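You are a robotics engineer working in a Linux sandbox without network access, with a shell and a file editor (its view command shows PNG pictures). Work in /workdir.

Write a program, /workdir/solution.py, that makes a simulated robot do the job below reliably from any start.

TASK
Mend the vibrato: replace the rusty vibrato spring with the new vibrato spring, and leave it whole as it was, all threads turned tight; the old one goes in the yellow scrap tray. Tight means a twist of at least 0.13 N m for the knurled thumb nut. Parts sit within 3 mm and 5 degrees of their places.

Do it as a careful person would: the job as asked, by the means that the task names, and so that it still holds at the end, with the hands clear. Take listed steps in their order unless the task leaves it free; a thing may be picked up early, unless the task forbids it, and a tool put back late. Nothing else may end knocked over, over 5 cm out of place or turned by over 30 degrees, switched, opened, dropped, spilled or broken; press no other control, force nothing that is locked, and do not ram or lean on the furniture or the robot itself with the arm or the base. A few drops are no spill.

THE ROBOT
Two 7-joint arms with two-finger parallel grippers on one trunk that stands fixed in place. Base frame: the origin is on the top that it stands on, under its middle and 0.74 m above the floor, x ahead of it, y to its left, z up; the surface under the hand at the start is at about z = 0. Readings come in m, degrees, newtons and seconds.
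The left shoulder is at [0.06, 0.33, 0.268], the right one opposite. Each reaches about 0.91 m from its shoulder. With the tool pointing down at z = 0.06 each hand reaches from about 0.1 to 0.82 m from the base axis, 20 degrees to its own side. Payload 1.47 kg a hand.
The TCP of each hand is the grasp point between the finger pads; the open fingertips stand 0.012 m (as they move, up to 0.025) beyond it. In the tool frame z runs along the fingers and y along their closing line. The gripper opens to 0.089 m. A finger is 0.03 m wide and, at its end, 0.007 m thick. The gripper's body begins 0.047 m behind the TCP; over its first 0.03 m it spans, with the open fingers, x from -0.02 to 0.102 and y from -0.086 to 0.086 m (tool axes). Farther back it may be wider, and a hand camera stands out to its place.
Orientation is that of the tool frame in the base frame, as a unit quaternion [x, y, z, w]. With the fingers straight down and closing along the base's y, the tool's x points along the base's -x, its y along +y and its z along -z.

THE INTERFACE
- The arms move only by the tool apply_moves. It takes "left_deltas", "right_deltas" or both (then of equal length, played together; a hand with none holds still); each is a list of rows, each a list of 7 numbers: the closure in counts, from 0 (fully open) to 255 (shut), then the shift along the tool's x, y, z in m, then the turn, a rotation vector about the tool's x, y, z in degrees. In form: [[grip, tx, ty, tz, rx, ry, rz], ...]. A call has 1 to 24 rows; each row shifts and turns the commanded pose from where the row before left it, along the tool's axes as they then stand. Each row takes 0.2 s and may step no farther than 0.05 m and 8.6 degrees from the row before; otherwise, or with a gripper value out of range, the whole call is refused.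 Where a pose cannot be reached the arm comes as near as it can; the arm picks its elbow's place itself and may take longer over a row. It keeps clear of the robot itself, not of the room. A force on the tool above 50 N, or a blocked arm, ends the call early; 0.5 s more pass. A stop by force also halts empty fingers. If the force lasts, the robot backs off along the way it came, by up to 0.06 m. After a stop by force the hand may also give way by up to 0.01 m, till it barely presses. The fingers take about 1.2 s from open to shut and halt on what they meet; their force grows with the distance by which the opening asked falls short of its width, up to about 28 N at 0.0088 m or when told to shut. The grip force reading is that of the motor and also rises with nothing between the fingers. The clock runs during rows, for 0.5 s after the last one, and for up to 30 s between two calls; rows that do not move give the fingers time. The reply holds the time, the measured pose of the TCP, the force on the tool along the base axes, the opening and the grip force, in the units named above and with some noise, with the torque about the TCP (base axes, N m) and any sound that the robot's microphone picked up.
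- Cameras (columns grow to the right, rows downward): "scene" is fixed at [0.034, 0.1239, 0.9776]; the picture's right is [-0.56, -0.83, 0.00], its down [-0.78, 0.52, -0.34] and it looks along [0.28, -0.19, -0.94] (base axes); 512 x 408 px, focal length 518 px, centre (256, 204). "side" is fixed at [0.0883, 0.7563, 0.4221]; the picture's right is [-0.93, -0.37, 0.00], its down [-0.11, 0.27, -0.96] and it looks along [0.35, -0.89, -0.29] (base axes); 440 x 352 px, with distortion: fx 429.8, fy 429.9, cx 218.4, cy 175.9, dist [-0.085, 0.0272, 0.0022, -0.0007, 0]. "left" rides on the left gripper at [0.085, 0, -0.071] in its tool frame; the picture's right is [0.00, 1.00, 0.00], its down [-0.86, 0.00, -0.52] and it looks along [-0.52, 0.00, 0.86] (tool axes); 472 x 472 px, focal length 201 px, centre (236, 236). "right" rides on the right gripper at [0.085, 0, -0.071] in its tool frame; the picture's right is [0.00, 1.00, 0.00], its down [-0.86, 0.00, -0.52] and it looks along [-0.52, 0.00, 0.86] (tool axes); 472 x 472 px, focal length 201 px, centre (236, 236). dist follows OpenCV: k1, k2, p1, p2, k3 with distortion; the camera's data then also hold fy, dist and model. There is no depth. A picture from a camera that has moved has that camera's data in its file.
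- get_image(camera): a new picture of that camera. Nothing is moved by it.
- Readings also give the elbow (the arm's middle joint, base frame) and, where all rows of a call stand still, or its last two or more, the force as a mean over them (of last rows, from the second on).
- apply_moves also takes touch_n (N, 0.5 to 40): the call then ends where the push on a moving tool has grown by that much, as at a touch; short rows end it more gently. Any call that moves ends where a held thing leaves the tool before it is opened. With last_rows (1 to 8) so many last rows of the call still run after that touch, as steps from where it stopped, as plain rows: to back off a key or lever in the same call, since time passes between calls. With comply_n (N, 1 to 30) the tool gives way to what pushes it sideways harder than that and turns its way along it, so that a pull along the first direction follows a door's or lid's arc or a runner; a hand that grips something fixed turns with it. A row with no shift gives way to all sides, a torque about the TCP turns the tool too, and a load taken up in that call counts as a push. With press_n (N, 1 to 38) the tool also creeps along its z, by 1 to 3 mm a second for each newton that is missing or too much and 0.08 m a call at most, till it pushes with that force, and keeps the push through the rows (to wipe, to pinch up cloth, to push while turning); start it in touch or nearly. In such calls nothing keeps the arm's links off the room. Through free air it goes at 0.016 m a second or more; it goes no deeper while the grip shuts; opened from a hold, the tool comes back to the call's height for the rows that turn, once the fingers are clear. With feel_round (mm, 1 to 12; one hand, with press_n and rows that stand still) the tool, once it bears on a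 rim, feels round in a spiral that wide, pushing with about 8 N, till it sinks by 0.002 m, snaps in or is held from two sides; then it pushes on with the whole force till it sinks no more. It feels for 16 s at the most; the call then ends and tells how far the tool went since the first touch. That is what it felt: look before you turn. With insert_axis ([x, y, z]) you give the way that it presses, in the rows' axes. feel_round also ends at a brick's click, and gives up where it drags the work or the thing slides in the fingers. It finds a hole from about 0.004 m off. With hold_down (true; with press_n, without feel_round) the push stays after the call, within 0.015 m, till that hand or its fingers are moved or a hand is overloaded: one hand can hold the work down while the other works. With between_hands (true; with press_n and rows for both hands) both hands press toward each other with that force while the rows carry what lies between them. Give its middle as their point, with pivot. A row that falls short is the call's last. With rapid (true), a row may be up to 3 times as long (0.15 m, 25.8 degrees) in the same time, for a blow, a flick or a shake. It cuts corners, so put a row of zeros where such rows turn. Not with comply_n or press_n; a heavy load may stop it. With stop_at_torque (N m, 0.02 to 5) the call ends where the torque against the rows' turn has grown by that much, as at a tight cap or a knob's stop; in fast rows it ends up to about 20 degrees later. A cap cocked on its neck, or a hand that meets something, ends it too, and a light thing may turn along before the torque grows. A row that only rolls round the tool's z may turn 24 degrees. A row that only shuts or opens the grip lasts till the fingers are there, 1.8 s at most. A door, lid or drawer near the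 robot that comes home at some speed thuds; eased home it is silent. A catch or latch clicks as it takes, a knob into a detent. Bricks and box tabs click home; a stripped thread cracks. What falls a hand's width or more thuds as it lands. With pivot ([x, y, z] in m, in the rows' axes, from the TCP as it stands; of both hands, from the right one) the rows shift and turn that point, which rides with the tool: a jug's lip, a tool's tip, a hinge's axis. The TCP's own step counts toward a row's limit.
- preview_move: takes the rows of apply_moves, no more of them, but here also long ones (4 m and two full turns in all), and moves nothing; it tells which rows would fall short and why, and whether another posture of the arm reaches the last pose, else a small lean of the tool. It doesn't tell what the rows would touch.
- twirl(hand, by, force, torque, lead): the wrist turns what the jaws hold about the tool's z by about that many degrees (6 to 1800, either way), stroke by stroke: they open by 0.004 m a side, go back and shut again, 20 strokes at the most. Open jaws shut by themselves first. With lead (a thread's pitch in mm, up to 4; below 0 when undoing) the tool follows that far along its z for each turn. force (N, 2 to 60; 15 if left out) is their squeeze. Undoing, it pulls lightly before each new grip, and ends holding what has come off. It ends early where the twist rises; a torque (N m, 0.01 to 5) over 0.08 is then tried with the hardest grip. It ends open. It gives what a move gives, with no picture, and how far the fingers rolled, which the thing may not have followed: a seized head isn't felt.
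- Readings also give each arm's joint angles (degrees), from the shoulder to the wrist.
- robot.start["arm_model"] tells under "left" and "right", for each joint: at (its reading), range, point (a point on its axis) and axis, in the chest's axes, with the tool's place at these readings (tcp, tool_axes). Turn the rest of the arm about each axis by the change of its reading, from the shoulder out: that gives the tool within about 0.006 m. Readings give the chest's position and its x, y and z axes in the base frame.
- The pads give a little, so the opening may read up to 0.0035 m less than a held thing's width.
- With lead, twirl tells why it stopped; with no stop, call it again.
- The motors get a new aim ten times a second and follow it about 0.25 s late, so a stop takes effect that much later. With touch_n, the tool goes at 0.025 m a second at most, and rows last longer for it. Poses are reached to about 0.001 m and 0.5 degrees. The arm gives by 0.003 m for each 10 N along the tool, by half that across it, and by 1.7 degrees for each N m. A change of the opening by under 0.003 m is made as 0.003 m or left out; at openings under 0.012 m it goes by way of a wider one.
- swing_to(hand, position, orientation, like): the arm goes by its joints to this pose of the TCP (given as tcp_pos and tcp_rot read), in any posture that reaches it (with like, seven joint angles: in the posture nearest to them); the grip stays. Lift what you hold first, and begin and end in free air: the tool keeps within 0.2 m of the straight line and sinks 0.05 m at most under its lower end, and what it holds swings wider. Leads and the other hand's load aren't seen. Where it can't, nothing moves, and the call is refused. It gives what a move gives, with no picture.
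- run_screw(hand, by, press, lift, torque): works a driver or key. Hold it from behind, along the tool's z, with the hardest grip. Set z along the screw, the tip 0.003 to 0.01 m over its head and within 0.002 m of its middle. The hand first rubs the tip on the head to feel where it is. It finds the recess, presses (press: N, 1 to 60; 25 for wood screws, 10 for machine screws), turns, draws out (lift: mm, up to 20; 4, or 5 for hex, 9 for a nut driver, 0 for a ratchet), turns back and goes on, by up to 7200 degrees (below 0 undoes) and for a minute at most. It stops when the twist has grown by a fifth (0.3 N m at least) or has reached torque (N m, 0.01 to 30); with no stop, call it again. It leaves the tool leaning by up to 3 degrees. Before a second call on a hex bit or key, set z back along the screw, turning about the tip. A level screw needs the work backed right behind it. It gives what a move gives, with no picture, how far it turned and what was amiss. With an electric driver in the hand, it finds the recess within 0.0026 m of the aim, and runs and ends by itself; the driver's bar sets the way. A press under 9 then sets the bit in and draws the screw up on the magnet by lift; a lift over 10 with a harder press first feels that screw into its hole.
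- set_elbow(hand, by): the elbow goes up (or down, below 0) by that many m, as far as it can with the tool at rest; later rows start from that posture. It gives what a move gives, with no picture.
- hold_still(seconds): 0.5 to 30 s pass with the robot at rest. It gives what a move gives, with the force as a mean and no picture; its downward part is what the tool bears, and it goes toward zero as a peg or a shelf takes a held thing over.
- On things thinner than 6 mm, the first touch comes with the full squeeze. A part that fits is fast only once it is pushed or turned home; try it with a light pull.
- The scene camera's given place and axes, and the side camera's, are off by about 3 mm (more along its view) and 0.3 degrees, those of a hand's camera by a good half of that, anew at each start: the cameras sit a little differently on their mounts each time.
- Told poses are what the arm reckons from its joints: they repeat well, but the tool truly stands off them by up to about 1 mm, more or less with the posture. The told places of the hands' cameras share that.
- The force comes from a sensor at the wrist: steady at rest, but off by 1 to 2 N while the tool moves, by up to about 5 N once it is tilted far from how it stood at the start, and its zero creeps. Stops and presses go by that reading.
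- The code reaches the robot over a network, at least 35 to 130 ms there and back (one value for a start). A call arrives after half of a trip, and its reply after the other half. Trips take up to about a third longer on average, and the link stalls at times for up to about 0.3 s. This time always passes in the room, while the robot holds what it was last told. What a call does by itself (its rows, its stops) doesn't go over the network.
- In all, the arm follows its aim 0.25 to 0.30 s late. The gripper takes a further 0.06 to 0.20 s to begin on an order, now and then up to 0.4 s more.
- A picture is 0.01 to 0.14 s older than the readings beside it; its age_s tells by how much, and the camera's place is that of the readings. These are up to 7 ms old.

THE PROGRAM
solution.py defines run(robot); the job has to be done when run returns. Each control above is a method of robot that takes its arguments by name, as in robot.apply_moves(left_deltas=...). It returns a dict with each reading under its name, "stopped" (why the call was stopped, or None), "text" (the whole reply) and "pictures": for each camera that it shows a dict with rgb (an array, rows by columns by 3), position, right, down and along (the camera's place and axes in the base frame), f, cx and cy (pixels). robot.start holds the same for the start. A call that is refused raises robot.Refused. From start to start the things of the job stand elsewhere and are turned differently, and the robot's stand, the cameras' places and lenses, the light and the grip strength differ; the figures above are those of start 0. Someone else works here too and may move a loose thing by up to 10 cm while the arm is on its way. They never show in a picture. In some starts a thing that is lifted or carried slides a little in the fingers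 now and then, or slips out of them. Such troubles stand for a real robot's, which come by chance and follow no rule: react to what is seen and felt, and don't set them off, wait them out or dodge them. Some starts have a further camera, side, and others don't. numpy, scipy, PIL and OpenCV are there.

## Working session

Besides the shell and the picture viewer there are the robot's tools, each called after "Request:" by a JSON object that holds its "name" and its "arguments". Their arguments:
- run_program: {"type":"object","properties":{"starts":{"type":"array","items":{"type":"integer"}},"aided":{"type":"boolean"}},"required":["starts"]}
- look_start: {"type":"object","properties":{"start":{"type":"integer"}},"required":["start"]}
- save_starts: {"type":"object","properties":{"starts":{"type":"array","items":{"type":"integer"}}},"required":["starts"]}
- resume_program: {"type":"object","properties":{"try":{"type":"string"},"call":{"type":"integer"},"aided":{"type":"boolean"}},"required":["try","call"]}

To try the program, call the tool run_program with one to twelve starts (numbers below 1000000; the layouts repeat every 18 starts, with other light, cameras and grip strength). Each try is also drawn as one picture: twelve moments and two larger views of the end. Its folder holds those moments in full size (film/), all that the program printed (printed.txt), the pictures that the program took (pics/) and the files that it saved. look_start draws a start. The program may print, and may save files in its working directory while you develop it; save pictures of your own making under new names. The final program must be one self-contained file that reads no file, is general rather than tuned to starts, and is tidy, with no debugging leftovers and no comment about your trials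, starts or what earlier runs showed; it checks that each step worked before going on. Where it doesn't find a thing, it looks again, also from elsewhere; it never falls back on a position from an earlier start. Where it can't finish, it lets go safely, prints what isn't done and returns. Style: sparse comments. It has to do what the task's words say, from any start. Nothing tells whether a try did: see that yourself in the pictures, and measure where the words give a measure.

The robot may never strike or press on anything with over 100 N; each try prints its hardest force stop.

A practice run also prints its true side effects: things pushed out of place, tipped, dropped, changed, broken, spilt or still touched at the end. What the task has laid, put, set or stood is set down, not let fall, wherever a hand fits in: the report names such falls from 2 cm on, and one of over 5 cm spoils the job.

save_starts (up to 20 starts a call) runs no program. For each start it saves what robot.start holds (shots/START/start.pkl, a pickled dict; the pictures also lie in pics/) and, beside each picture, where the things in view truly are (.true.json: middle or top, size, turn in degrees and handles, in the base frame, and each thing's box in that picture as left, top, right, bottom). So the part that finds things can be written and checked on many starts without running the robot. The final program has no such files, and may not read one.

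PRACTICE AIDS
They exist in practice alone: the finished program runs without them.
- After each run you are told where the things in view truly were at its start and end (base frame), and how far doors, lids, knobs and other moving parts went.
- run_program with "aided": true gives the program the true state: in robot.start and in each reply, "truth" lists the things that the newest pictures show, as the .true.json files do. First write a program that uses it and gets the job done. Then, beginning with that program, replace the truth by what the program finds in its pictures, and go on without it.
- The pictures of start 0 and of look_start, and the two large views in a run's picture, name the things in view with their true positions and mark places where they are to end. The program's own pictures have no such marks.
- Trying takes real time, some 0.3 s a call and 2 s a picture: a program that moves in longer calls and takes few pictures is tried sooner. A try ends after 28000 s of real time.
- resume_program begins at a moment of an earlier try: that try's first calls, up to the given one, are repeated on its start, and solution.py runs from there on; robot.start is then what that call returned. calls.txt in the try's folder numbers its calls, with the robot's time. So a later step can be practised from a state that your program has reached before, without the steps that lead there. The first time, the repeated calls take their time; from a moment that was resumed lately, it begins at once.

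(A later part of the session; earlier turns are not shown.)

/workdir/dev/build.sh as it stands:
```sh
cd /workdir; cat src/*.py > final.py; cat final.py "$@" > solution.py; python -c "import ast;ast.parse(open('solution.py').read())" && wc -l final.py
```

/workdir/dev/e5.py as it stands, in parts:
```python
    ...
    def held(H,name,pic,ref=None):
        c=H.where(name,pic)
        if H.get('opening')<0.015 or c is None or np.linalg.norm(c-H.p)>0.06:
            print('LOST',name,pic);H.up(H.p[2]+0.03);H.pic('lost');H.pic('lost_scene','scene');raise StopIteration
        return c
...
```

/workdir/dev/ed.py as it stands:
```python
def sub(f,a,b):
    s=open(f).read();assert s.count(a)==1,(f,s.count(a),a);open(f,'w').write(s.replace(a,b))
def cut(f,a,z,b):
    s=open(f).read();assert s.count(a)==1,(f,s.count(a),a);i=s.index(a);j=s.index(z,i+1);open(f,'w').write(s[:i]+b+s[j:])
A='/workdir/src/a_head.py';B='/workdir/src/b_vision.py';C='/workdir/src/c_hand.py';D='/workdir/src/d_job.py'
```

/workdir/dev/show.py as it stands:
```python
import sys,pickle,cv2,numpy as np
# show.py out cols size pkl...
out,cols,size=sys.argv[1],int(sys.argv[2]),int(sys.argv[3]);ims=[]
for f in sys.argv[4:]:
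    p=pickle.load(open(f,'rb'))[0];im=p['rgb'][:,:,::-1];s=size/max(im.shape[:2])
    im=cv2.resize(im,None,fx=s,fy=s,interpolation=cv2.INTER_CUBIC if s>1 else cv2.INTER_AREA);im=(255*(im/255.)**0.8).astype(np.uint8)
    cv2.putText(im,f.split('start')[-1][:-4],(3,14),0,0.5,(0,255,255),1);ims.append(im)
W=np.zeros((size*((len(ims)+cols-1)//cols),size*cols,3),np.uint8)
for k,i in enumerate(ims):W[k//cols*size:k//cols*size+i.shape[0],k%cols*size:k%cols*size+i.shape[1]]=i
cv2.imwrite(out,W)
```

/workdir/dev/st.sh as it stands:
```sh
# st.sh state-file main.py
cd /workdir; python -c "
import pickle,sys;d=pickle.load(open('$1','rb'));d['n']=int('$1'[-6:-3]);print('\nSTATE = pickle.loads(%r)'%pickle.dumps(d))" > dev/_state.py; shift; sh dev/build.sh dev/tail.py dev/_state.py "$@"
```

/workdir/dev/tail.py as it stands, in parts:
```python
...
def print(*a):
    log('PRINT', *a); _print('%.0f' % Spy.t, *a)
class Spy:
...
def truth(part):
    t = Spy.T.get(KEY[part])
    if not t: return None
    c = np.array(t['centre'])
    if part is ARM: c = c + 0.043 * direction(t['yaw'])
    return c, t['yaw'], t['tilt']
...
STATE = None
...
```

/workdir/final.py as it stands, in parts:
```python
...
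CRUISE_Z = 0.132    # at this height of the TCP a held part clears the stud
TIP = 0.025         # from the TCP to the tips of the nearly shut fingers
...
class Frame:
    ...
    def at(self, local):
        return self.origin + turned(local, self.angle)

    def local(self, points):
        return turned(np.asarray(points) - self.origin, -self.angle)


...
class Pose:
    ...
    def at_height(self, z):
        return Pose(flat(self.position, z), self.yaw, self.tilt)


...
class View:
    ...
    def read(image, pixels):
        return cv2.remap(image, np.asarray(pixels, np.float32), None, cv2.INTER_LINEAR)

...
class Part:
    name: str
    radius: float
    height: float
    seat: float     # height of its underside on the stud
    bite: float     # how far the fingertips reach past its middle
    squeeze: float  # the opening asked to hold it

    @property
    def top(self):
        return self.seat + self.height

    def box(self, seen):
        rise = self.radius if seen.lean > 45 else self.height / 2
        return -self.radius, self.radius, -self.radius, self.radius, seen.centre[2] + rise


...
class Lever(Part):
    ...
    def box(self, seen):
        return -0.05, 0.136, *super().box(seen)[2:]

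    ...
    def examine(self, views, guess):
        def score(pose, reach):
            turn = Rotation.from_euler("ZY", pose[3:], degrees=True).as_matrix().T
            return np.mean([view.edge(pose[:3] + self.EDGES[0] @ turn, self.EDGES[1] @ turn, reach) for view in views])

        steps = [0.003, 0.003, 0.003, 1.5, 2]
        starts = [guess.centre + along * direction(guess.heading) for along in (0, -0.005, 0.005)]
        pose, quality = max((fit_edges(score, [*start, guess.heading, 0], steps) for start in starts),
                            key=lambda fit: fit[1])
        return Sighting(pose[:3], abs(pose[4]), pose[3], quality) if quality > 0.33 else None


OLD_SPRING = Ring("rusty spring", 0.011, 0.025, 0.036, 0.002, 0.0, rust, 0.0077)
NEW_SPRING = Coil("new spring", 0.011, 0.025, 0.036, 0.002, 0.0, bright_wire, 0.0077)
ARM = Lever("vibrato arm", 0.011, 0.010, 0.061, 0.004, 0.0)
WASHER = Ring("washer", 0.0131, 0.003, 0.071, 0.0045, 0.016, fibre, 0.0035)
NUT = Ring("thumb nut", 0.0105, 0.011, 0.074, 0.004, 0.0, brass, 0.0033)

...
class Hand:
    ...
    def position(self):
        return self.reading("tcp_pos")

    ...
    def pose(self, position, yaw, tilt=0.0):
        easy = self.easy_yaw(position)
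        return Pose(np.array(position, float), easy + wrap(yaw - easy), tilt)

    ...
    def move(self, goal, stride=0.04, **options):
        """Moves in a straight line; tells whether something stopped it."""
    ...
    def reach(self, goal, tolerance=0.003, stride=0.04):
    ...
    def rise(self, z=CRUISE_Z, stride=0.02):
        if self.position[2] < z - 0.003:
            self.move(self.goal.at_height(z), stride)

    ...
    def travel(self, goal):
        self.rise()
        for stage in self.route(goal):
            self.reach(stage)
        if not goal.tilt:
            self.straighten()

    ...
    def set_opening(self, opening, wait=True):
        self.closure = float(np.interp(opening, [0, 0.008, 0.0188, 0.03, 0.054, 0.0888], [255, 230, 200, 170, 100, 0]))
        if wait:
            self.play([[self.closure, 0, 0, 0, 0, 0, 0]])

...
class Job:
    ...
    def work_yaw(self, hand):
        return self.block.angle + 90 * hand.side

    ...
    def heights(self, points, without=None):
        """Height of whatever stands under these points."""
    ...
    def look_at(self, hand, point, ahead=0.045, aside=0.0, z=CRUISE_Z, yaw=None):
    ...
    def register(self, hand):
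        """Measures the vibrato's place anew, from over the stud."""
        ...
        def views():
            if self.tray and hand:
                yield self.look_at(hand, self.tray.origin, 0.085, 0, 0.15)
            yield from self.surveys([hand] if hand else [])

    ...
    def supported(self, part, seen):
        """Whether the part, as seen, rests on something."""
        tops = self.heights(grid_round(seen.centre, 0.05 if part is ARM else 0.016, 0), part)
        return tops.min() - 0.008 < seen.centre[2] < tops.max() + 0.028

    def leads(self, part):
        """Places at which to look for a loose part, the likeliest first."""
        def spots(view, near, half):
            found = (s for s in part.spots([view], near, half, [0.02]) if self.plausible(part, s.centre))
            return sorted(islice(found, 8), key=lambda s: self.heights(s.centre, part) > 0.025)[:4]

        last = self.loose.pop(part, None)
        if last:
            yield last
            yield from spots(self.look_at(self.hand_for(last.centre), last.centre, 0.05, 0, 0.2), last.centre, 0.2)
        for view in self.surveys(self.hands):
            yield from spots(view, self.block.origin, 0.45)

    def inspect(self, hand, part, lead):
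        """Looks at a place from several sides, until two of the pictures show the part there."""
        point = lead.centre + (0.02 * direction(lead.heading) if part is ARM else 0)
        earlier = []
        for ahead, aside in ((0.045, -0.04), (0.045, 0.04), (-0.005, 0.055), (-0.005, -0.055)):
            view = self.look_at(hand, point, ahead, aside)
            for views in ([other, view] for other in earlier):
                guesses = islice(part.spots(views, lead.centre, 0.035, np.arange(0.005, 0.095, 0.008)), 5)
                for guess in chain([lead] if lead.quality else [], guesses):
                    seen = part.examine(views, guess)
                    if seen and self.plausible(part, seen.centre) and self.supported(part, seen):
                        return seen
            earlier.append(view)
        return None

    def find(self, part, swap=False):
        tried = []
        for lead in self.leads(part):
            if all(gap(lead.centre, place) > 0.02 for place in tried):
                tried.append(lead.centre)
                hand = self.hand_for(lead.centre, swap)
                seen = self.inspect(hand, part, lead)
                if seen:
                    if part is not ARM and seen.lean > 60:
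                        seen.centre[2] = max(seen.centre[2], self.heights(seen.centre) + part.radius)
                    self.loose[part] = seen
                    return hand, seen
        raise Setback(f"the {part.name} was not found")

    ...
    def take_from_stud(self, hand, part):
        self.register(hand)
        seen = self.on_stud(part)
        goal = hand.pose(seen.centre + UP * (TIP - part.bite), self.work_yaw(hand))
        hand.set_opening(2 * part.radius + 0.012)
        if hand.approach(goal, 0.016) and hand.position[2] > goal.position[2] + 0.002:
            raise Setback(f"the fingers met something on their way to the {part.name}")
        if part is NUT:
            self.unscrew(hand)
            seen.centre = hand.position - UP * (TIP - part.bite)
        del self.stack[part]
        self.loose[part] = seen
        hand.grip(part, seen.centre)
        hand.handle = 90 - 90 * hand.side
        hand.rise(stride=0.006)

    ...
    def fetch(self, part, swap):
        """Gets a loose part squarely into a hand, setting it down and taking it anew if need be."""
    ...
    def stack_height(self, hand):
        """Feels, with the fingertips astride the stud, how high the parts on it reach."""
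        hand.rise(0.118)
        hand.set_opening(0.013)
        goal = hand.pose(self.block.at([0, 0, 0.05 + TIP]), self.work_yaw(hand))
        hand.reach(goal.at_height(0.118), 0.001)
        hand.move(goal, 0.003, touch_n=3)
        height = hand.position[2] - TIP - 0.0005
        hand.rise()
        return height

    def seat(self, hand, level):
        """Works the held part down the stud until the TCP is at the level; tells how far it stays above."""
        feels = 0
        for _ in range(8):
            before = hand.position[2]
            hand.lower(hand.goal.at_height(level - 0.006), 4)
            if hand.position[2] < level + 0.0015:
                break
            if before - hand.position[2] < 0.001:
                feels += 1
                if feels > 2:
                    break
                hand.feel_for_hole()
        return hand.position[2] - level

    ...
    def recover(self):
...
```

View /workdir/runs/016_start27/film.png

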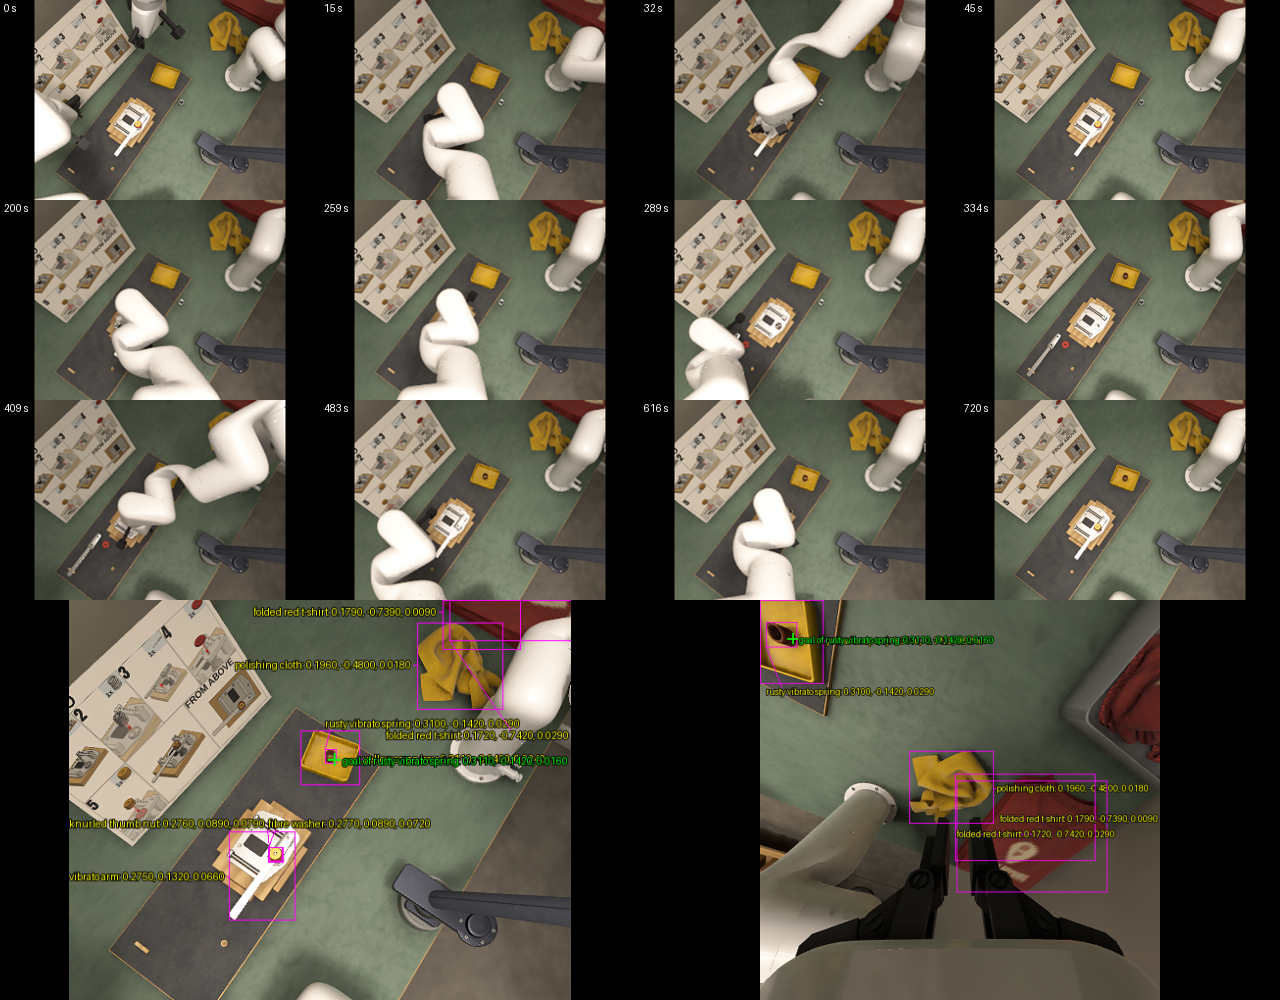

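```bash
cd /workdir; cp final.py dev/good_016.py; awk '/inspect right new spring/{f=1} f' runs/016_start27/log.txt | grep -v pic | head -n 125 | cut -c1-210 | sed 's/ J \[[^]]*\]//; s/stopped in row//; s/(.* hand)://; s/array//g; s/np.float64//g'
```

```text
> inspect right new spring S([ 0.2128 -0.0922  0.02  ] lean 0 head 0.0 q 0.00) 41:23
94    r 337.0 apply 9  [0.2529, -0.1371, 0.1307] Fz -0.1 op 0.0888  
96    r 338.4 apply 3  [0.1726, -0.1371, 0.1308] Fz -0.3 op 0.0888  
< inspect S([ 0.2028 -0.0942  0.013 ] lean 0 head 0.0 q 0.80) ('truth', (([ 0.202, -0.096,  0.013]), 15.0, 0), 'err', ([0.8, 1.8, 0. ]))
> grasp right new spring S([ 0.2028 -0.0942  0.013 ] lean 0 head 0.0 q 0.80) 41:31
< choose P([ 0.2028 -0.0942  0.036 ] -180 0) 
99    r 341.7 apply 11  [0.2034, -0.0935, 0.1312] Fz 0.0 op 0.0353  
100    r 345.5 apply 16 {'touch_n': 3} [0.2033, -0.094, 0.0522] Fz 0.2 op 0.0353  
101    r 347.9 apply 9 {'touch_n': 3.0} [0.2031, -0.0942, 0.0352] Fz -0.1 op 0.0353  
102    r 349.3 apply 1  [0.203, -0.0942, 0.0351] Fz 0.1 op 0.0  
PRINT the grip missed the new spring; trying again
> recover 41:45
103    r 350.9 apply 5  [0.2027, -0.0945, 0.1315] Fz -0.1 op 0.0  
> inspect right new spring S([ 0.2028 -0.0942  0.013 ] lean 0 head 0.0 q 0.80) 41:47
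104    r 353.8 apply 11  [0.2431, -0.1389, 0.1315] Fz -0.2 op 0.0888  
106    r 355.1 apply 3  [0.1624, -0.1392, 0.1317] Fz 0.1 op 0.0888  
108    r 356.9 apply 2  [0.1476, -0.0888, 0.1318] Fz -0.2 op 0.0888  
110    r 360.1 apply 3  [0.2565, -0.0889, 0.132] Fz -0.1 op 0.0888  
< inspect None ('truth', (([ 0.148, -0.026,  0.013]), 15.0, 0), 'err', None)
112    r 363.9 apply 3  [0.2033, -0.1436, 0.1998] Fz -0.3 op 0.0888  
> inspect right new spring S([ 0.1488 -0.0242  0.02  ] lean 0 head 0.0 q 0.00) 42:09
114    r 365.3 apply 3  [0.1891, -0.0696, 0.1319] Fz -0.1 op 0.0888  
116    r 366.6 apply 3  [0.1081, -0.0699, 0.1314] Fz -0.2 op 0.0888  
< inspect S([ 0.1485 -0.0241  0.0128] lean 0 head 0.0 q 0.81) ('truth', (([ 0.148, -0.026,  0.013]), 15.0, 0), 'err', ([ 0.5,  1.9, -0.2]))
> grasp right new spring S([ 0.1485 -0.0241  0.0128] lean 0 head 0.0 q 0.81) 42:14
< choose P([ 0.1485 -0.0241  0.0357] -90 0) 
119    r 368.1 apply 2  [0.1489, -0.0237, 0.1316] Fz 0.1 op 0.0353  
120    r 371.9 apply 16 {'touch_n': 3} [0.1493, -0.0239, 0.0529] Fz 0.1 op 0.0353  
121    r 374.4 apply 9 {'touch_n': 3.0} [0.1491, -0.0236, 0.0356] Fz 0.0 op 0.0353  
122    r 375.6 apply 1  [0.1491, -0.0237, 0.0356] Fz 0.2 op 0.0212  
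123    r 378.2 apply 10  [0.149, -0.0237, 0.131] Fz -0.2 op 0.0212  
< grasp True 
> put_on_stud right 42:31
124    r 380.6 apply 5  [0.2825, 0.0808, 0.1315] Fz -0.3 op 0.0212  
< register None (([0.2827, 0.0814, 0.    ]), (0.16), ([0.317, 0.081, 0.048], -90.0), 'in hand', ([-1.9, -0.5, 22.5]), (15.0, 0), 'thought', ([-0.5, -0. , 22.9]))
126    r 381.9 apply 1  [0.2825, 0.081, 0.1316] Fz -0.3 op 0.0212  
127    r 382.7 apply 1  [0.2836, 0.0819, 0.125] Fz -0.1 op 0.0212  
128    r 383.6 apply 1  [0.2823, 0.0818, 0.1253] Fz -0.3 op 0.0212  
> seat right 0.0714 42:42
129    r 389.0 apply 24 {'touch_n': 4} [0.2828, 0.0816, 0.0782] Fz 0.0 op 0.0212  
130    r 390.2 apply 6 {'touch_n': 4} [0.2828, 0.082, 0.0753] Fz 0.5 op 0.0212  3  TOUCH; the commanded pose now lies on the row's line,  
131    r 391.4 apply 5 {'touch_n': 4} [0.2829, 0.0821, 0.0753] Fz 0.4 op 0.0212  3  TOUCH; the commanded pose now lies on the row's line,  
132    r 408.6 apply 2 {'press_n': 8} [0.2795, 0.0821, 0.0713] Fz 1.7 op 0.0212  ['the right tool went since the first touch: [-0.0032, -0.0002, -0.004]']
133    r 409.6 apply 3 {'touch_n': 4} [0.2796, 0.0819, 0.0714] Fz -0.3 op 0.0212  2  TOUCH; the commanded pose now lies on the row's line,  
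< seat 0.0 
134    r 410.8 apply 1  [0.2782, 0.0822, 0.0713] Fz -0.2 op 0.0323  
135    r 412.1 apply 3  [0.2784, 0.0815, 0.1182] Fz 0.0 op 0.0323  
136    r 413.3 apply 1  [0.2784, 0.0814, 0.118] Fz 0.1 op 0.0137  
137    r 414.1 apply 1  [0.282, 0.0809, 0.1174] Fz -0.1 op 0.0137  
138    r 417.3 apply 15 {'touch_n': 3} [0.2823, 0.0812, 0.0864] Fz 0.6 op 0.0137  13  TOUCH; the commanded pose now lies on the row's line, 
139    r 418.7 apply 3  [0.2814, 0.0817, 0.1321] Fz -0.3 op 0.0137  
< stack_height 0.0609 
STATE 139
140    r 419.5 apply 1  [0.2815, 0.0808, 0.1698] Fz -0.1 op 0.0137  
141    r 423.7 apply 14  [0.2996, -0.449, 0.3002] Fz -0.1 op 0.0137  
142    r 425.3 set_e 0 {'by': 0.2} [0.3001, -0.449, 0.2995] Fz 0.1 op 0.0137  ['right hand out of reach, approached as far as the arm can: row 1']
> inspect left vibrato arm S([0.3907 0.2352 0.0171] lean 0 head 90.2 q 1.00) 44:06
143    l 427.6 apply 8  [0.3501, 0.3001, 0.1311] Fz 0.3 op 0.0888  
145    l 429.0 apply 3  [0.431, 0.3005, 0.1315] Fz 0.3 op 0.0888  
< inspect S([0.3896 0.2345 0.0189] lean 1 head 89.8 q 0.77) ('truth', (([0.39 , 0.236, 0.017]), -90.0, 0), 'err', ([-0.4, -1.5,  1.9]))
> grasp left vibrato arm S([0.3896 0.2345 0.0189] lean 1 head 89.8 q 0.77) 44:13
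< choose P([0.3896 0.2345 0.0399] 90 0) 
148    l 430.8 apply 2  [0.3892, 0.2348, 0.1318] Fz 0.1 op 0.0353  
149    l 434.4 apply 15 {'touch_n': 3} [0.3895, 0.2345, 0.0601] Fz 0.0 op 0.0353  
150    l 437.3 apply 11 {'touch_n': 3.0} [0.3897, 0.2344, 0.0403] Fz 0.1 op 0.0353  
151    l 438.7 apply 1  [0.3895, 0.2344, 0.0403] Fz 0.3 op 0.0221  
152    l 441.3 apply 10  [0.3889, 0.2348, 0.1324] Fz -0.3 op 0.0221  
< grasp True 
> put_on_stud left 44:33
153    l 443.7 apply 5  [0.2825, 0.0818, 0.1319] Fz -0.4 op 0.0221  
< register None (([0.2808, 0.0793, 0.    ]), (0.03), ([0.317, 0.08, 0.048], -90.0), 'in hand', ([-1.3,  0.5, 22.9]), (-90.0, 0), 'thought', ([-0.2, -0. , 21.4]))
155    l 444.8 apply 1  [0.2814, 0.0793, 0.1322] Fz -0.4 op 0.0221  
156    l 446.6 apply 2  [0.2803, 0.0789, 0.1164] Fz -0.3 op 0.0221  
> seat left 0.0874 44:42
157    l 450.5 apply 18 {'touch_n': 4} [0.281, 0.0791, 0.0894] Fz 0.5 op 0.0221  17  TOUCH; the commanded pose now lies on the row's line,  
158    l 451.7 apply 4 {'touch_n': 4} [0.2811, 0.079, 0.0894] Fz 0.6 op 0.0221  3  TOUCH; the commanded pose now lies on the row's line, a 
159    l 458.8 apply 2 {'press_n': 8} [0.281, 0.0806, 0.0892] Fz 1.0 op 0.0221  2  it sank and bears again, or is held from two sides; the ['the left t
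160    l 460.0 apply 4 {'touch_n': 4} [0.281, 0.0806, 0.0892] Fz 0.6 op 0.0221  3  TOUCH; the commanded pose now lies on the row's line, a 
161    l 468.9 apply 2 {'press_n': 8} [0.2808, 0.0829, 0.0895] Fz 0.3 op 0.0221  2  it sank and bears again, or is held from two sides; the ['the left 
162    l 470.1 apply 5 {'touch_n': 4} [0.2808, 0.0829, 0.0895] Fz 0.6 op 0.0221  3  TOUCH; the commanded pose now lies on the row's line, a 
< seat 0.0021 
163    l 471.5 apply 1  [0.2808, 0.0829, 0.0894] Fz 0.2 op 0.0336  
164    l 472.5 apply 2  [0.2804, 0.0832, 0.1177] Fz 0.0 op 0.0336  
165    l 473.7 apply 1  [0.2806, 0.0829, 0.1175] Fz 0.1 op 0.0137  
166    l 474.5 apply 1  [0.2809, 0.0791, 0.1181] Fz -0.3 op 0.0137  
167    l 477.0 apply 15 {'touch_n': 3} [0.2808, 0.0794, 0.0963] Fz 0.9 op 0.0137  9  TOUCH; the commanded pose now lies on the row's line, a 
168    l 478.0 apply 2  [0.2804, 0.0796, 0.1315] Fz 0.0 op 0.0137  
< stack_height 0.0708 
STATE 168
> inspect left washer S([0.3466 0.2046 0.0246] lean 0 head 90.1 q 1.00) 45:59
169    l 479.6 apply 5  [0.3051, 0.2495, 0.1322] Fz 0.1 op 0.0884  
171    l 481.0 apply 3  [0.3866, 0.2498, 0.1322] Fz 0.0 op 0.0884  
< inspect S([0.346  0.2062 0.0256] lean 0 head 0.0 q 0.92) ('truth', (([0.346, 0.207, 0.025]), -90.0, 0), 'err', ([-0. , -0.8,  0.6]))
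> grasp left washer S([0.346  0.2062 0.0256] lean 0 head 0.0 q 0.92) 46:04
< choose P([0.346  0.2062 0.0461] 90 0) 
174    l 483.0 apply 2  [0.346, 0.2067, 0.1322] Fz 0.1 op 0.0397  
175    l 486.2 apply 13 {'touch_n': 3} [0.3456, 0.2066, 0.0684] Fz 0.1 op 0.0397  
176    l 489.3 apply 12 {'touch_n': 3.0} [0.3463, 0.2067, 0.0457] Fz 0.1 op 0.0397  
177    l 490.7 apply 1  [0.3463, 0.2068, 0.0458] Fz 0.1 op 0.0256  
178    l 493.1 apply 9  [0.346, 0.2064, 0.1326] Fz 0.2 op 0.0256  
< grasp True 
> put_on_stud left 46:22
179    l 495.3 apply 4  [0.2816, 0.08, 0.1312] Fz 0.1 op 0.0256  
< register None (([0.281 , 0.0824, 0.    ]), (0.16), ([0.317, 0.083, 0.048], -90.0), 'in hand', ([-1. ,  0.6, 21.2]), (-90.0, 0), 'thought', ([ 0.6,  0. , 20.2]))
181    l 497.0 apply 1  [0.2807, 0.0833, 0.1321] Fz 0.1 op 0.0256  
182    l 498.2 apply 3  [0.2809, 0.0834, 0.1114] Fz 0.4 op 0.0256  
> seat left 0.0927 46:35
183    l 501.2 apply 13 {'touch_n': 4} [0.2817, 0.0828, 0.0935] Fz 0.6 op 0.0256  12  TOUCH; the commanded pose now lies on the row's line,  
< seat 0.0008 
184    l 502.4 apply 1  [0.2813, 0.0834, 0.0936] Fz 0.1 op 0.0367  
185    l 503.5 apply 2  [0.2809, 0.0832, 0.118] Fz 0.0 op 0.0367  
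186    l 504.7 apply 1  [0.281, 0.0832, 0.1179] Fz 0.2 op 0.0141  
187    l 505.5 apply 1  [0.281, 0.0832, 0.1179] Fz 0.1 op 0.0141  
188    l 507.8 apply 15 {'touch_n': 3} [0.2805, 0.0825, 0.0993] Fz 1.1 op 0.0141  8  TOUCH; the commanded pose now lies on the row's line, a 
189    l 508.8 apply 2  [0.2801, 0.0827, 0.1315] Fz 0.1 op 0.0141  
< stack_height 0.0738 
STATE 189
> inspect left thumb nut S([0.3466 0.2049 0.0167] lean 0 head 60.0 q 1.00) 46:55
190    l 510.5 apply 5  [0.3067, 0.2497, 0.1317] Fz 0.2 op 0.0888  
192    l 511.6 apply 2  [0.3877, 0.2499, 0.1319] Fz 0.3 op 0.0888  
194    l 513.3 apply 2  [0.402, 0.1994, 0.1316] Fz 0.4 op 0.0888  
< inspect S([0.3461 0.2066 0.0195] lean 0 head 0.0 q 0.80) ('truth', (([0.346, 0.208, 0.018]), 60.0, 0), 'err', ([ 0.1, -1.4,  1.5]))
> grasp left thumb nut S([0.3461 0.2066 0.0195] lean 0 head 0.0 q 0.80) 47:05
< choose P([0.3461 0.2066 0.0405] 90 0) 
197    l 515.3 apply 2  [0.3465, 0.2065, 0.1315] Fz 0.2 op 0.034  
```

```bash
cd /workdir; python - <<'E'
exec(open('dev/ed.py').read())
sub(B,'''    squeeze: float  # the opening asked to hold it
''','''    squeeze: float  # the opening asked to hold it
    snag: float     # the least by which it stays high when it misses its seat
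''')
sub(B,'0.002, 0.0, rust','0.002, 0.0, 0.0028, rust');sub(B,'0.002, 0.0, bright_wire','0.002, 0.0, 0.0028, bright_wire')
sub(B,'0.061, 0.004, 0.0)','0.061, 0.004, 0.0, 0.006)');sub(B,'0.016, fibre','0.016, 0.006, fibre');sub(B,'0.004, 0.0, brass','0.004, 0.0, 0.0018, brass')
sub(D,'if hand.position[2] < level + 0.0015:','if hand.position[2] < level + hand.held.snag:')
sub(D,'''        hand.rise(0.118)
        hand.set_opening(0.013)
        goal = hand.pose(self.block.at([0, 0, 0.05 + TIP]), self.work_yaw(hand))
        hand.reach(goal.at_height(0.118), 0.001)
''','''        self.register(hand)
        hand.set_opening(0.013)
        goal = hand.pose(self.block.at([0, 0, 0.05 + TIP]), self.work_yaw(hand))
        hand.reach(goal.at_height(0.118), 0.001)
''')
E
ls runs/016_start2/*.st; cat > dev/m_drop.py <<'E'

def toss(job, hand, rng, part, box):
    p = job.block.at([rng.uniform(*box[:2]), rng.uniform(*box[2:]), CRUISE_Z])
    tilt = rng.choice([0, -15, -30, -45]); yaw = job.work_yaw(hand) + rng.uniform(-50, 50)
    try:
        hand.travel(hand.pose(p, yaw, tilt)); hand.held = None; hand.set_opening(0.045); hand.lost = part
    except Setback as e: print(e)
    job.recover(); hand.move(hand.pose(hand.position, yaw)); job.robot.hold_still(seconds=1.5)
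    return p
def drops(job, part, box, n, seed):
    rng = np.random.default_rng(seed); hand = None
    for k in range(n):
        t0 = Spy.t; n0 = Spy.n
        for attempt in range(4):
            try:
                hand = job.fetch(part, attempt == 2); break
            except (Setback, job.robot.Refused) as e:
                print('  ', e); job.recover(); hand = None
        print(k, 'got' if hand else 'FAILED', 'calls', n0, Spy.n)
        if not hand: return
        toss(job, hand, rng, part, box)
        job.look_at(hand, hand.position, 0.05, 0, 0.2); t = truth(part)
        print('   landed', t and (job.block.local(t[0]).round(3), t[1:]))
E
cat > dev/m1.py <<'E'
def main(job): drops(job, NUT, (-0.03, 0.12, -0.05, 0.2), 10, 1)
E

```

```text
runs/016_start2/state_025.st
runs/016_start2/state_042.st
runs/016_start2/state_055.st
runs/016_start2/state_068.st
runs/016_start2/state_091.st
runs/016_start2/state_117.st
runs/016_start2/state_146.st
runs/016_start2/state_170.st
```

```bash
cd /workdir; sh dev/st.sh runs/016_start2/state_042.st dev/m_drop.py dev/m1.py
```

```text
1139 final.py
```

Request:
{"name": "resume_program", "arguments": {"try": "016_start2", "call": 42, "aided": true}}

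```text
start 2: the program ran to its end; ended at 700 s after 336 calls; force stops 0; side effects: none; picture: runs/017_start2/film.png
truly, at the start (base frame, m): new vibrato spring middle [0.296, -0.081, 0.025], turned -116.0 degrees; vibrato arm middle [0.282, 0.123, 0.066], turned -90.0 degrees; fibre washer middle [0.282, 0.08, 0.072], turned -90.0 degrees; knurled thumb nut middle [0.282, 0.08, 0.079], turned -90.0 degrees; rusty vibrato spring middle [0.282, 0.08, 0.048], turned -90.0 degrees; scrap tray top [0.303, -0.155, 0.016], turned -90.0 degrees; vibrato leaflet middle [0.623, 0.118, 0.133], turned -91.0 degrees; yellow scrap tray middle [0.303, -0.155, 0.024], turned -90.0 degrees; vibrato tailpiece middle [0.318, 0.08, 0.048], turned -90.0 degrees; grey work board middle [0.333, 0.09, 0.012], turned -90.0 degrees
truly, at the end (base frame, m): new vibrato spring middle [0.296, -0.081, 0.025], turned -116.0 degrees; vibrato arm middle [0.28, 0.123, 0.066], turned -89.0 degrees; fibre washer middle [0.281, 0.08, 0.073], turned -88.0 degrees; knurled thumb nut middle [0.333, 0.181, 0.023], turned -51.0 degrees; rusty vibrato spring middle [0.281, 0.08, 0.049], turned -90.0 degrees; scrap tray top [0.303, -0.155, 0.016], turned -90.0 degrees; vibrato tailpiece middle [0.317, 0.08, 0.048], turned -90.0 degrees; grey work board middle [0.333, 0.09, 0.012], turned -90.0 degrees; polishing cloth middle [0.196, -0.48, 0.018], its own corners [[0.13, -0.416, 0.001], [0.102, -0.496, 0.023], [0.252, -0.476, 0.001], [0.221, -0.374, 0.001]], 25% lying open; vibrato leaflet middle [0.623, 0.118, 0.133], turned -91.0 degrees; yellow scrap tray middle [0.303, -0.155, 0.024], turned -90.0 degrees; folded red t-shirt middle [0.172, -0.742, 0.029], turned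 -89.0 degrees; folded red t-shirt middle [0.179, -0.739, 0.009], turned -91.0 degrees
263    the thumb nut slipped out of the fingers
278 0 got calls 42 66
286    landed (array([0.046, 0.188, 0.018]), (99.0, 0))
302 1 got calls 72 84
308    landed (array([0.057, 0.195, 0.022]), (57.0, 90))
360 2 got calls 90 128
367    landed (array([0.032, 0.216, 0.022]), (-80.0, 90))
419 3 got calls 134 172
427    landed (array([ 0.061, -0.001,  0.04 ]), (170.0, 180))
442 4 got calls 178 192
451    landed (array([0.123, 0.138, 0.022]), (-152.0, 90))
503 5 got calls 198 236
510    landed (array([0.002, 0.025, 0.076]), (137.0, 164))
523 6 got calls 242 252
531    landed (array([0.024, 0.18 , 0.022]), (-68.0, 90))
585 7 got calls 258 297
594    landed (array([0.087, 0.068, 0.036]), (97.0, 180))
608 8 got calls 303 315
616    landed (array([-0.094,  0.356,  0.01 ]), (-69.0, 90))
644    the thumb nut slipped out of the fingers
692 9 got calls 321 372
700    landed (array([0.053, 0.101, 0.023]), (-51.0, 34))
```

```bash
cd /workdir; cat > dev/br.sh <<'E'
# br.sh log [pattern]: brief log
grep -v -e '   pic' -e '^[0-9]' -e STATE -e '> recover' -e '^< grasp' "$1" | grep -E "${2:-.}" | sed 's/array//g; s/np.float64//g; s/ [0-9][0-9]:[0-9][0-9]$//; s/  */ /g; s/(\[/[/g; s/\])/]/g' | cut -c1-190
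E
sh dev/br.sh runs/017_start2/log.txt '< inspect|choose|PRINT'; grep -B3 -A1 'left the tool' runs/017_start2/log.txt | cut -c1-220
```

```text
< inspect S[0.3436 0.2037 0.0193] lean 0 head 0.0 q 0.81) ('truth', ([0.345, 0.205, 0.018], 60.0, 0), 'err', [-1.4, -1.3, 1.3])
< choose P[0.3436 0.2037 0.0403] 90 0) 
PRINT the thumb nut slipped out of the fingers
< inspect S[0.3428 0.2037 0.0191] lean 0 head 0.0 q 0.81) ('truth', ([0.344, 0.205, 0.018], 55.0, 0), 'err', [-1.2, -1.3, 1.1])
< choose P[0.3428 0.2037 0.0401] 90 0) 
PRINT 0 got calls 42 66
PRINT landed ([0.046, 0.188, 0.018], (99.0, 0))
< inspect S[0.3246 0.2667 0.0193] lean 0 head 0.0 q 0.82) ('truth', ([0.326, 0.268, 0.018], 99.0, 0), 'err', [-1.4, -1.3, 1.3])
< choose P[0.3246 0.2667 0.0403] 90 0) 
PRINT 1 got calls 72 84
PRINT landed ([0.057, 0.195, 0.022], (57.0, 90))
< inspect None ('truth', ([0.337, 0.275, 0.022], 57.0, 90), 'err', None)
< inspect S[0.3363 0.2734 0.0221] lean 89 head -34.1 q 0.76) ('truth', ([0.337, 0.275, 0.022], 57.0, 90), 'err', [-0.7, -1.6, 0.2])
< choose P[0.3448 0.2676 0.0412] 146 18) 
< choose P[0.345 0.2189 0.0366] 90 -54) 
< inspect S[0.3443 0.2045 0.0196] lean 0 head 0.0 q 0.81) ('truth', ([0.346, 0.206, 0.018], 37.0, 0), 'err', [-1.7, -1.5, 1.6])
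< choose P[0.3443 0.2045 0.0406] 90 0) 
PRINT 2 got calls 90 128
PRINT landed ([0.032, 0.216, 0.022], (-80.0, 90))
< inspect None ('truth', ([0.312, 0.296, 0.022], -80.0, 90), 'err', None)
< inspect S[0.3104 0.2941 0.0249] lean 90 head 11.2 q 0.72) ('truth', ([0.312, 0.296, 0.022], -80.0, 90), 'err', [-1.6, -1.9, 2.9])
< choose P[0.3205 0.2961 0.0436] 191 18) 
< choose P[0.345 0.2185 0.0361] 90 -54) 
< inspect S[0.3439 0.2023 0.0194] lean 0 head 0.0 q 0.81) ('truth', ([0.345, 0.204, 0.018], -179.0, 0), 'err', [-1.1, -1.7, 1.4])
< choose P[0.3439 0.2023 0.0404] 90 0) 
PRINT 3 got calls 134 172
PRINT landed ([ 0.061, -0.001, 0.04 ], (170.0, 180))
< inspect S[0.3406 0.0782 0.0401] lean 0 head 0.0 q 0.85) ('truth', ([0.342, 0.079, 0.04 ], 170.0, 180), 'err', [-1.4, -0.8, 0.1])
< choose P[0.3406 0.0782 0.0611] 90 0) 
PRINT 4 got calls 178 192
PRINT landed ([0.123, 0.138, 0.022], (-152.0, 90))
< inspect None ('truth', ([0.403, 0.218, 0.022], -152.0, 90), 'err', None)
< inspect S[0.4011 0.2174 0.0232] lean 83 head 120.0 q 0.83) ('truth', ([0.403, 0.218, 0.022], -152.0, 90), 'err', [-1.9, -0.6, 1.2])
< choose P[0.4063 0.2085 0.0419] 120 18) 
< choose P[0.345 0.2192 0.0359] 90 -54) 
< inspect S[0.3444 0.2038 0.0187] lean 0 head 0.0 q 0.81) ('truth', ([0.346, 0.205, 0.018], 108.0, 180), 'err', [-1.6, -1.2, 0.7])
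< choose P[0.3444 0.2038 0.0397] 90 0) 
PRINT 5 got calls 198 236
PRINT landed ([0.002, 0.025, 0.076], (137.0, 164))
< inspect S[0.2811 0.1036 0.0768] lean 0 head 0.0 q 0.77) ('truth', ([0.282, 0.104, 0.076], 137.0, 164), 'err', [-0.9, -0.4, 0.8])
< choose P[0.2811 0.1036 0.0978] 90 0) 
PRINT 6 got calls 242 252
PRINT landed ([0.024, 0.18 , 0.022], (-68.0, 90))
< inspect None ('truth', ([0.304, 0.259, 0.022], -68.0, 90), 'err', None)
< inspect S[0.3026 0.2572 0.0249] lean 93 head 22.1 q 0.72) ('truth', ([0.304, 0.259, 0.022], -68.0, 90), 'err', [-1.4, -1.8, 2.9])
< choose P[0.3122 0.2611 0.0437] 202 18) 
< choose P[0.345 0.2193 0.0366] 90 -54) 
< inspect S[0.3445 0.2029 0.0195] lean 0 head 0.0 q 0.81) ('truth', ([0.346, 0.205, 0.018], 175.0, 180), 'err', [-1.5, -2.1, 1.5])
< choose P[0.3445 0.2029 0.0405] 90 0) 
PRINT 7 got calls 258 297
PRINT landed ([0.087, 0.068, 0.036], (97.0, 180))
< inspect S[0.366 0.1473 0.0366] lean 0 head 0.0 q 0.87) ('truth', ([0.367, 0.148, 0.036], 97.0, 180), 'err', [-1. , -0.7, 0.6])
< choose P[0.366 0.1473 0.0576] 60 0) 
PRINT 8 got calls 303 315
PRINT landed ([-0.094, 0.356, 0.01 ], (-69.0, 90))
< inspect None ('truth', ([0.185, 0.435, 0.01 ], -69.0, 90), 'err', None)
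< inspect S[0.1837 0.4331 0.0112] lean 89 head 20.6 q 0.74) ('truth', ([0.185, 0.435, 0.01 ], -69.0, 90), 'err', [-1.3, -1.9, 1.2])
< choose P[0.1933 0.4367 0.0299] 201 18) 
< choose P[0.345 0.2192 0.0362] 90 -54) 
PRINT the thumb nut slipped out of the fingers
< inspect S[0.1978 0.4296 0.0099] lean 86 head 167.6 q 0.82) ('truth', ([0.2 , 0.43, 0.01], 77.0, 90), 'err', [-2.2, -0.4, -0.1])
< choose P[0.2079 0.4274 0.0292] 168 18) 
< choose P[0.345 0.2196 0.0358] 90 -54) 
< inspect S[0.3422 0.2058 0.0195] lean 0 head 0.0 q 0.85) ('truth', ([0.344, 0.207, 0.018], 2.0, 180), 'err', [-1.8, -1.2, 1.5])
< choose P[0.3422 0.2058 0.0405] 90 0) 
PRINT 9 got calls 321 372
PRINT landed ([0.053, 0.101, 0.023], (-51.0, 34))
51    l 256.3 apply 15 {'touch_n': 3} [0.3436, 0.2034, 0.0603] Fz 0.6 op 0.0336 J [22, -10, 1, 160, 0, 29, -66]  
52    l 258.9 apply 10 {'touch_n': 3.0} [0.3442, 0.203, 0.0396] Fz 0.4 op 0.0336 J [22, -6, 1, 161, 0, 24, -66]  
53    l 260.2 apply 1  [0.3444, 0.2032, 0.0397] Fz 0.5 op 0.0217 J [22, -6, 1, 161, 0, 24, -66]  
54    l 262.8 apply 10  [0.3438, 0.2035, 0.1319] Fz 0.0 op 0.0 J [22, -23, 1, 156, 0, 46, -66] stopped in row 10 (left hand): the held thing left the tool; the commanded pose is no 
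PRINT    the thumb nut slipped out of the fingers
--
< grasp False 
> set_down left  17:52
< choose P([0.345  0.2192 0.0362] 90 -54) 
345    l 643.7 apply 22  [0.2165, 0.402, 0.131] Fz 0.5 op 0.0 J [-12, -57, -9, 174, -11, 70, -10] stopped in row 4 (left hand): the held thing left the tool; the commanded pose is now ['heard: thud']
PRINT    the thumb nut slipped out of the fingers
```

```bash
cd /workdir; python - <<'E'
exec(open('dev/ed.py').read())
sub(D,'''self.supported(part, seen):
                        return seen
''','''self.supported(part, seen):
                        return self.settled(part, seen, (views[0].eye + view.eye) / 2)
''')
sub(D,'''                    if part is not ARM and seen.lean > 60:
                        seen.centre[2] = max(seen.centre[2], self.heights(seen.centre) + part.radius)
''','')
sub(D,'''    def leads(self''','''    def settled(self, part, seen, eye):
        """Moves a sighting along the line of sight to where the part would rest, if that is near."""
        lying = seen.lean > 60
        sunk = self.heights(seen.centre, part) + (part.radius if lying else part.height / 2) - seen.centre[2]
        if (lying or seen.lean < 3) and -0.003 < sunk < part.height / 2:
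            seen.centre = seen.centre + (eye - seen.centre) * sunk / (eye[2] - seen.centre[2])
        return seen

    def leads(self''')
sub(D,'return tops.min() - 0.008 <','return tops.min() - 0.005 <')
sub(B,'if quality > 0.33 else None','if quality > 0.5 else None')
E
cat > dev/m1.py <<'E'
def main(job): drops(job, WASHER, (-0.03, 0.12, -0.05, 0.2), 12, 2)
E
sh dev/st.sh runs/016_start2/state_055.st dev/m_drop.py dev/m1.py
```

```text
1145 final.py
```

Request:
{"name": "resume_program", "arguments": {"try": "016_start2", "call": 55, "aided": true}}

```text
start 2: the program ran to its end; ended at 383 s after 91 calls; force stops 0; side effects: none; picture: runs/018_start2/film.png
truly, at the start (base frame, m): new vibrato spring middle [0.296, -0.081, 0.025], turned -116.0 degrees; vibrato arm middle [0.282, 0.123, 0.066], turned -90.0 degrees; fibre washer middle [0.282, 0.08, 0.072], turned -90.0 degrees; knurled thumb nut middle [0.282, 0.08, 0.079], turned -90.0 degrees; rusty vibrato spring middle [0.282, 0.08, 0.048], turned -90.0 degrees; scrap tray top [0.303, -0.155, 0.016], turned -90.0 degrees; vibrato leaflet middle [0.623, 0.118, 0.133], turned -91.0 degrees; yellow scrap tray middle [0.303, -0.155, 0.024], turned -90.0 degrees; vibrato tailpiece middle [0.318, 0.08, 0.048], turned -90.0 degrees; grey work board middle [0.333, 0.09, 0.012], turned -90.0 degrees
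truly, at the end (base frame, m): new vibrato spring middle [0.296, -0.081, 0.025], turned -116.0 degrees; vibrato arm middle [0.28, 0.123, 0.066], turned -89.0 degrees; fibre washer middle [0.27, 0.193, 0.014], turned -32.0 degrees; knurled thumb nut middle [0.345, 0.205, 0.018], turned 60.0 degrees; rusty vibrato spring middle [0.281, 0.079, 0.049], turned -90.0 degrees; scrap tray top [0.303, -0.155, 0.016], turned -90.0 degrees; vibrato tailpiece middle [0.317, 0.08, 0.048], turned -90.0 degrees; grey work board middle [0.333, 0.09, 0.012], turned -90.0 degrees; polishing cloth middle [0.196, -0.48, 0.018], its own corners [[0.13, -0.416, 0.001], [0.102, -0.496, 0.023], [0.252, -0.476, 0.001], [0.221, -0.374, 0.001]], 25% lying open; vibrato leaflet middle [0.623, 0.118, 0.133], turned -91.0 degrees; yellow scrap tray middle [0.303, -0.155, 0.024], turned -90.0 degrees; folded red t-shirt middle [0.172, -0.742, 0.029], turned -89.0 degrees; folded red t-shirt middle [0.179, -0.739, 0.009], turned -91.0 degrees
280 0 got calls 55 65
288    landed (array([0.004, 0.022, 0.072]), (-132.0, 1))
299 1 got calls 71 81
308    landed (array([-0.01 ,  0.113,  0.014]), (-32.0, 180))
332    the fingers met something on their way to the washer
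346    the fingers met something on their way to the washer
362    the fingers met something on their way to the washer
382    the fingers met something on their way to the washer
383 2 FAILED calls 87 146
```

```bash
cd /workdir; awk '/landed.*-32/{f=1} f' runs/018_start2/log.txt | grep -v pic | head -n 34| cut -c1-200 | sed 's/ J \[[^]]*\]//; s/stopped in row//; s/(.* hand)://; s/array//g; s/np.float64//g'; d=runs/018_start2; ls $d/*.pkl | tail -n 12 | xargs -n1 basename | tr '\n' ' '; python dev/show.py v.png 2 600 $(ls $d/*.pkl | tail -n 4)
```

```text
PRINT    landed (([-0.01 ,  0.113,  0.014]), (-32.0, 180))
> inspect left washer S([0.3399 0.2122 0.012 ] lean 0 head 0.0 q 0.00) 25:22
88    l 309.3 apply 2  [0.2997, 0.2578, 0.1313] Fz 0.2 op 0.0889  
90    l 310.6 apply 3  [0.3802, 0.2575, 0.1321] Fz 0.2 op 0.0889  
92    l 312.4 apply 2  [0.395, 0.2079, 0.1319] Fz 0.2 op 0.0889  
94    l 313.8 apply 3  [0.2851, 0.2075, 0.132] Fz 0.2 op 0.0889  
< inspect None ('truth', (([0.27 , 0.193, 0.014]), -32.0, 180), 'err', None)
96    l 315.9 apply 3  [0.3395, 0.2611, 0.1999] Fz 0.2 op 0.0889  
98    l 318.3 apply 8  [0.2998, 0.4496, 0.2998] Fz 0.1 op 0.0889  
> inspect left washer S([0.2699 0.196  0.02  ] lean 0 head 0.0 q 0.00) 25:48
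100    l 320.7 apply 5  [0.2998, 0.2596, 0.3002] Fz 0.2 op 0.0889  
101    l 322.3 apply 5  [0.2372, 0.238, 0.1322] Fz 0.7 op 0.0889  
103    l 324.1 apply 2  [0.309, 0.241, 0.1317] Fz 0.3 op 0.0889  
105    l 325.3 apply 2  [0.3243, 0.1902, 0.1315] Fz 0.3 op 0.0889  
< inspect S([0.2725 0.1924 0.0118] lean 73 head -180.4 q 0.60) ('truth', (([0.27 , 0.193, 0.014]), -32.0, 180), 'err', ([ 2.5, -0.6, -2.2]))
> grasp left washer S([0.2725 0.1924 0.0118] lean 73 head -180.4 q 0.60) 26:02
< choose P([0.2765 0.1923 0.0323] 180 0) 
108    l 328.6 apply 11  [0.276, 0.1924, 0.1314] Fz 0.4 op 0.0395  
109    l 331.7 apply 16 {'touch_n': 3} [0.2767, 0.1917, 0.0817] Fz 1.6 op 0.0395  13  TOUCH; the commanded pose now lies on the row's line,  
PRINT    the fingers met something on their way to the washer
> recover 26:15
110    l 333.0 apply 3  [0.276, 0.1921, 0.1324] Fz 0.1 op 0.0395  
> inspect left washer S([0.2725 0.1924 0.0118] lean 73 head -180.4 q 0.60) 26:17
111    l 335.8 apply 11  [0.2355, 0.236, 0.132] Fz 0.5 op 0.0886  
113    l 336.8 apply 2  [0.3126, 0.2382, 0.1314] Fz 0.1 op 0.0886  
115    l 338.9 apply 2  [0.328, 0.1883, 0.1318] Fz 0.4 op 0.0886  
< inspect S([0.272  0.193  0.0087] lean 53 head -178.5 q 0.68) ('truth', (([0.27 , 0.193, 0.014]), -32.0, 180), 'err', ([ 2. ,  0. , -5.3]))
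> grasp left washer S([0.272  0.193  0.0087] lean 53 head -178.5 q 0.68) 26:29
< choose P([0.272  0.193  0.0292] 182 0) 
118    l 342.8 apply 11  [0.2724, 0.1921, 0.132] Fz 0.2 op 0.0392  
119    l 346.0 apply 17 {'touch_n': 3} [0.2728, 0.192, 0.082] Fz 1.8 op 0.0392  13  TOUCH; the commanded pose now lies on the row's line,  
PRINT    the fingers met something on their way to the washer
> recover 26:47
120    l 347.1 apply 3  [0.273, 0.1924, 0.1314] Fz 0.2 op 0.0392  
102_left.pkl 104_left.pkl 106_left.pkl 112_left.pkl 114_left.pkl 116_left.pkl 124_right.pkl 126_right.pkl 128_right.pkl 138_left.pkl 140_left.pkl 142_left.pkl 
```

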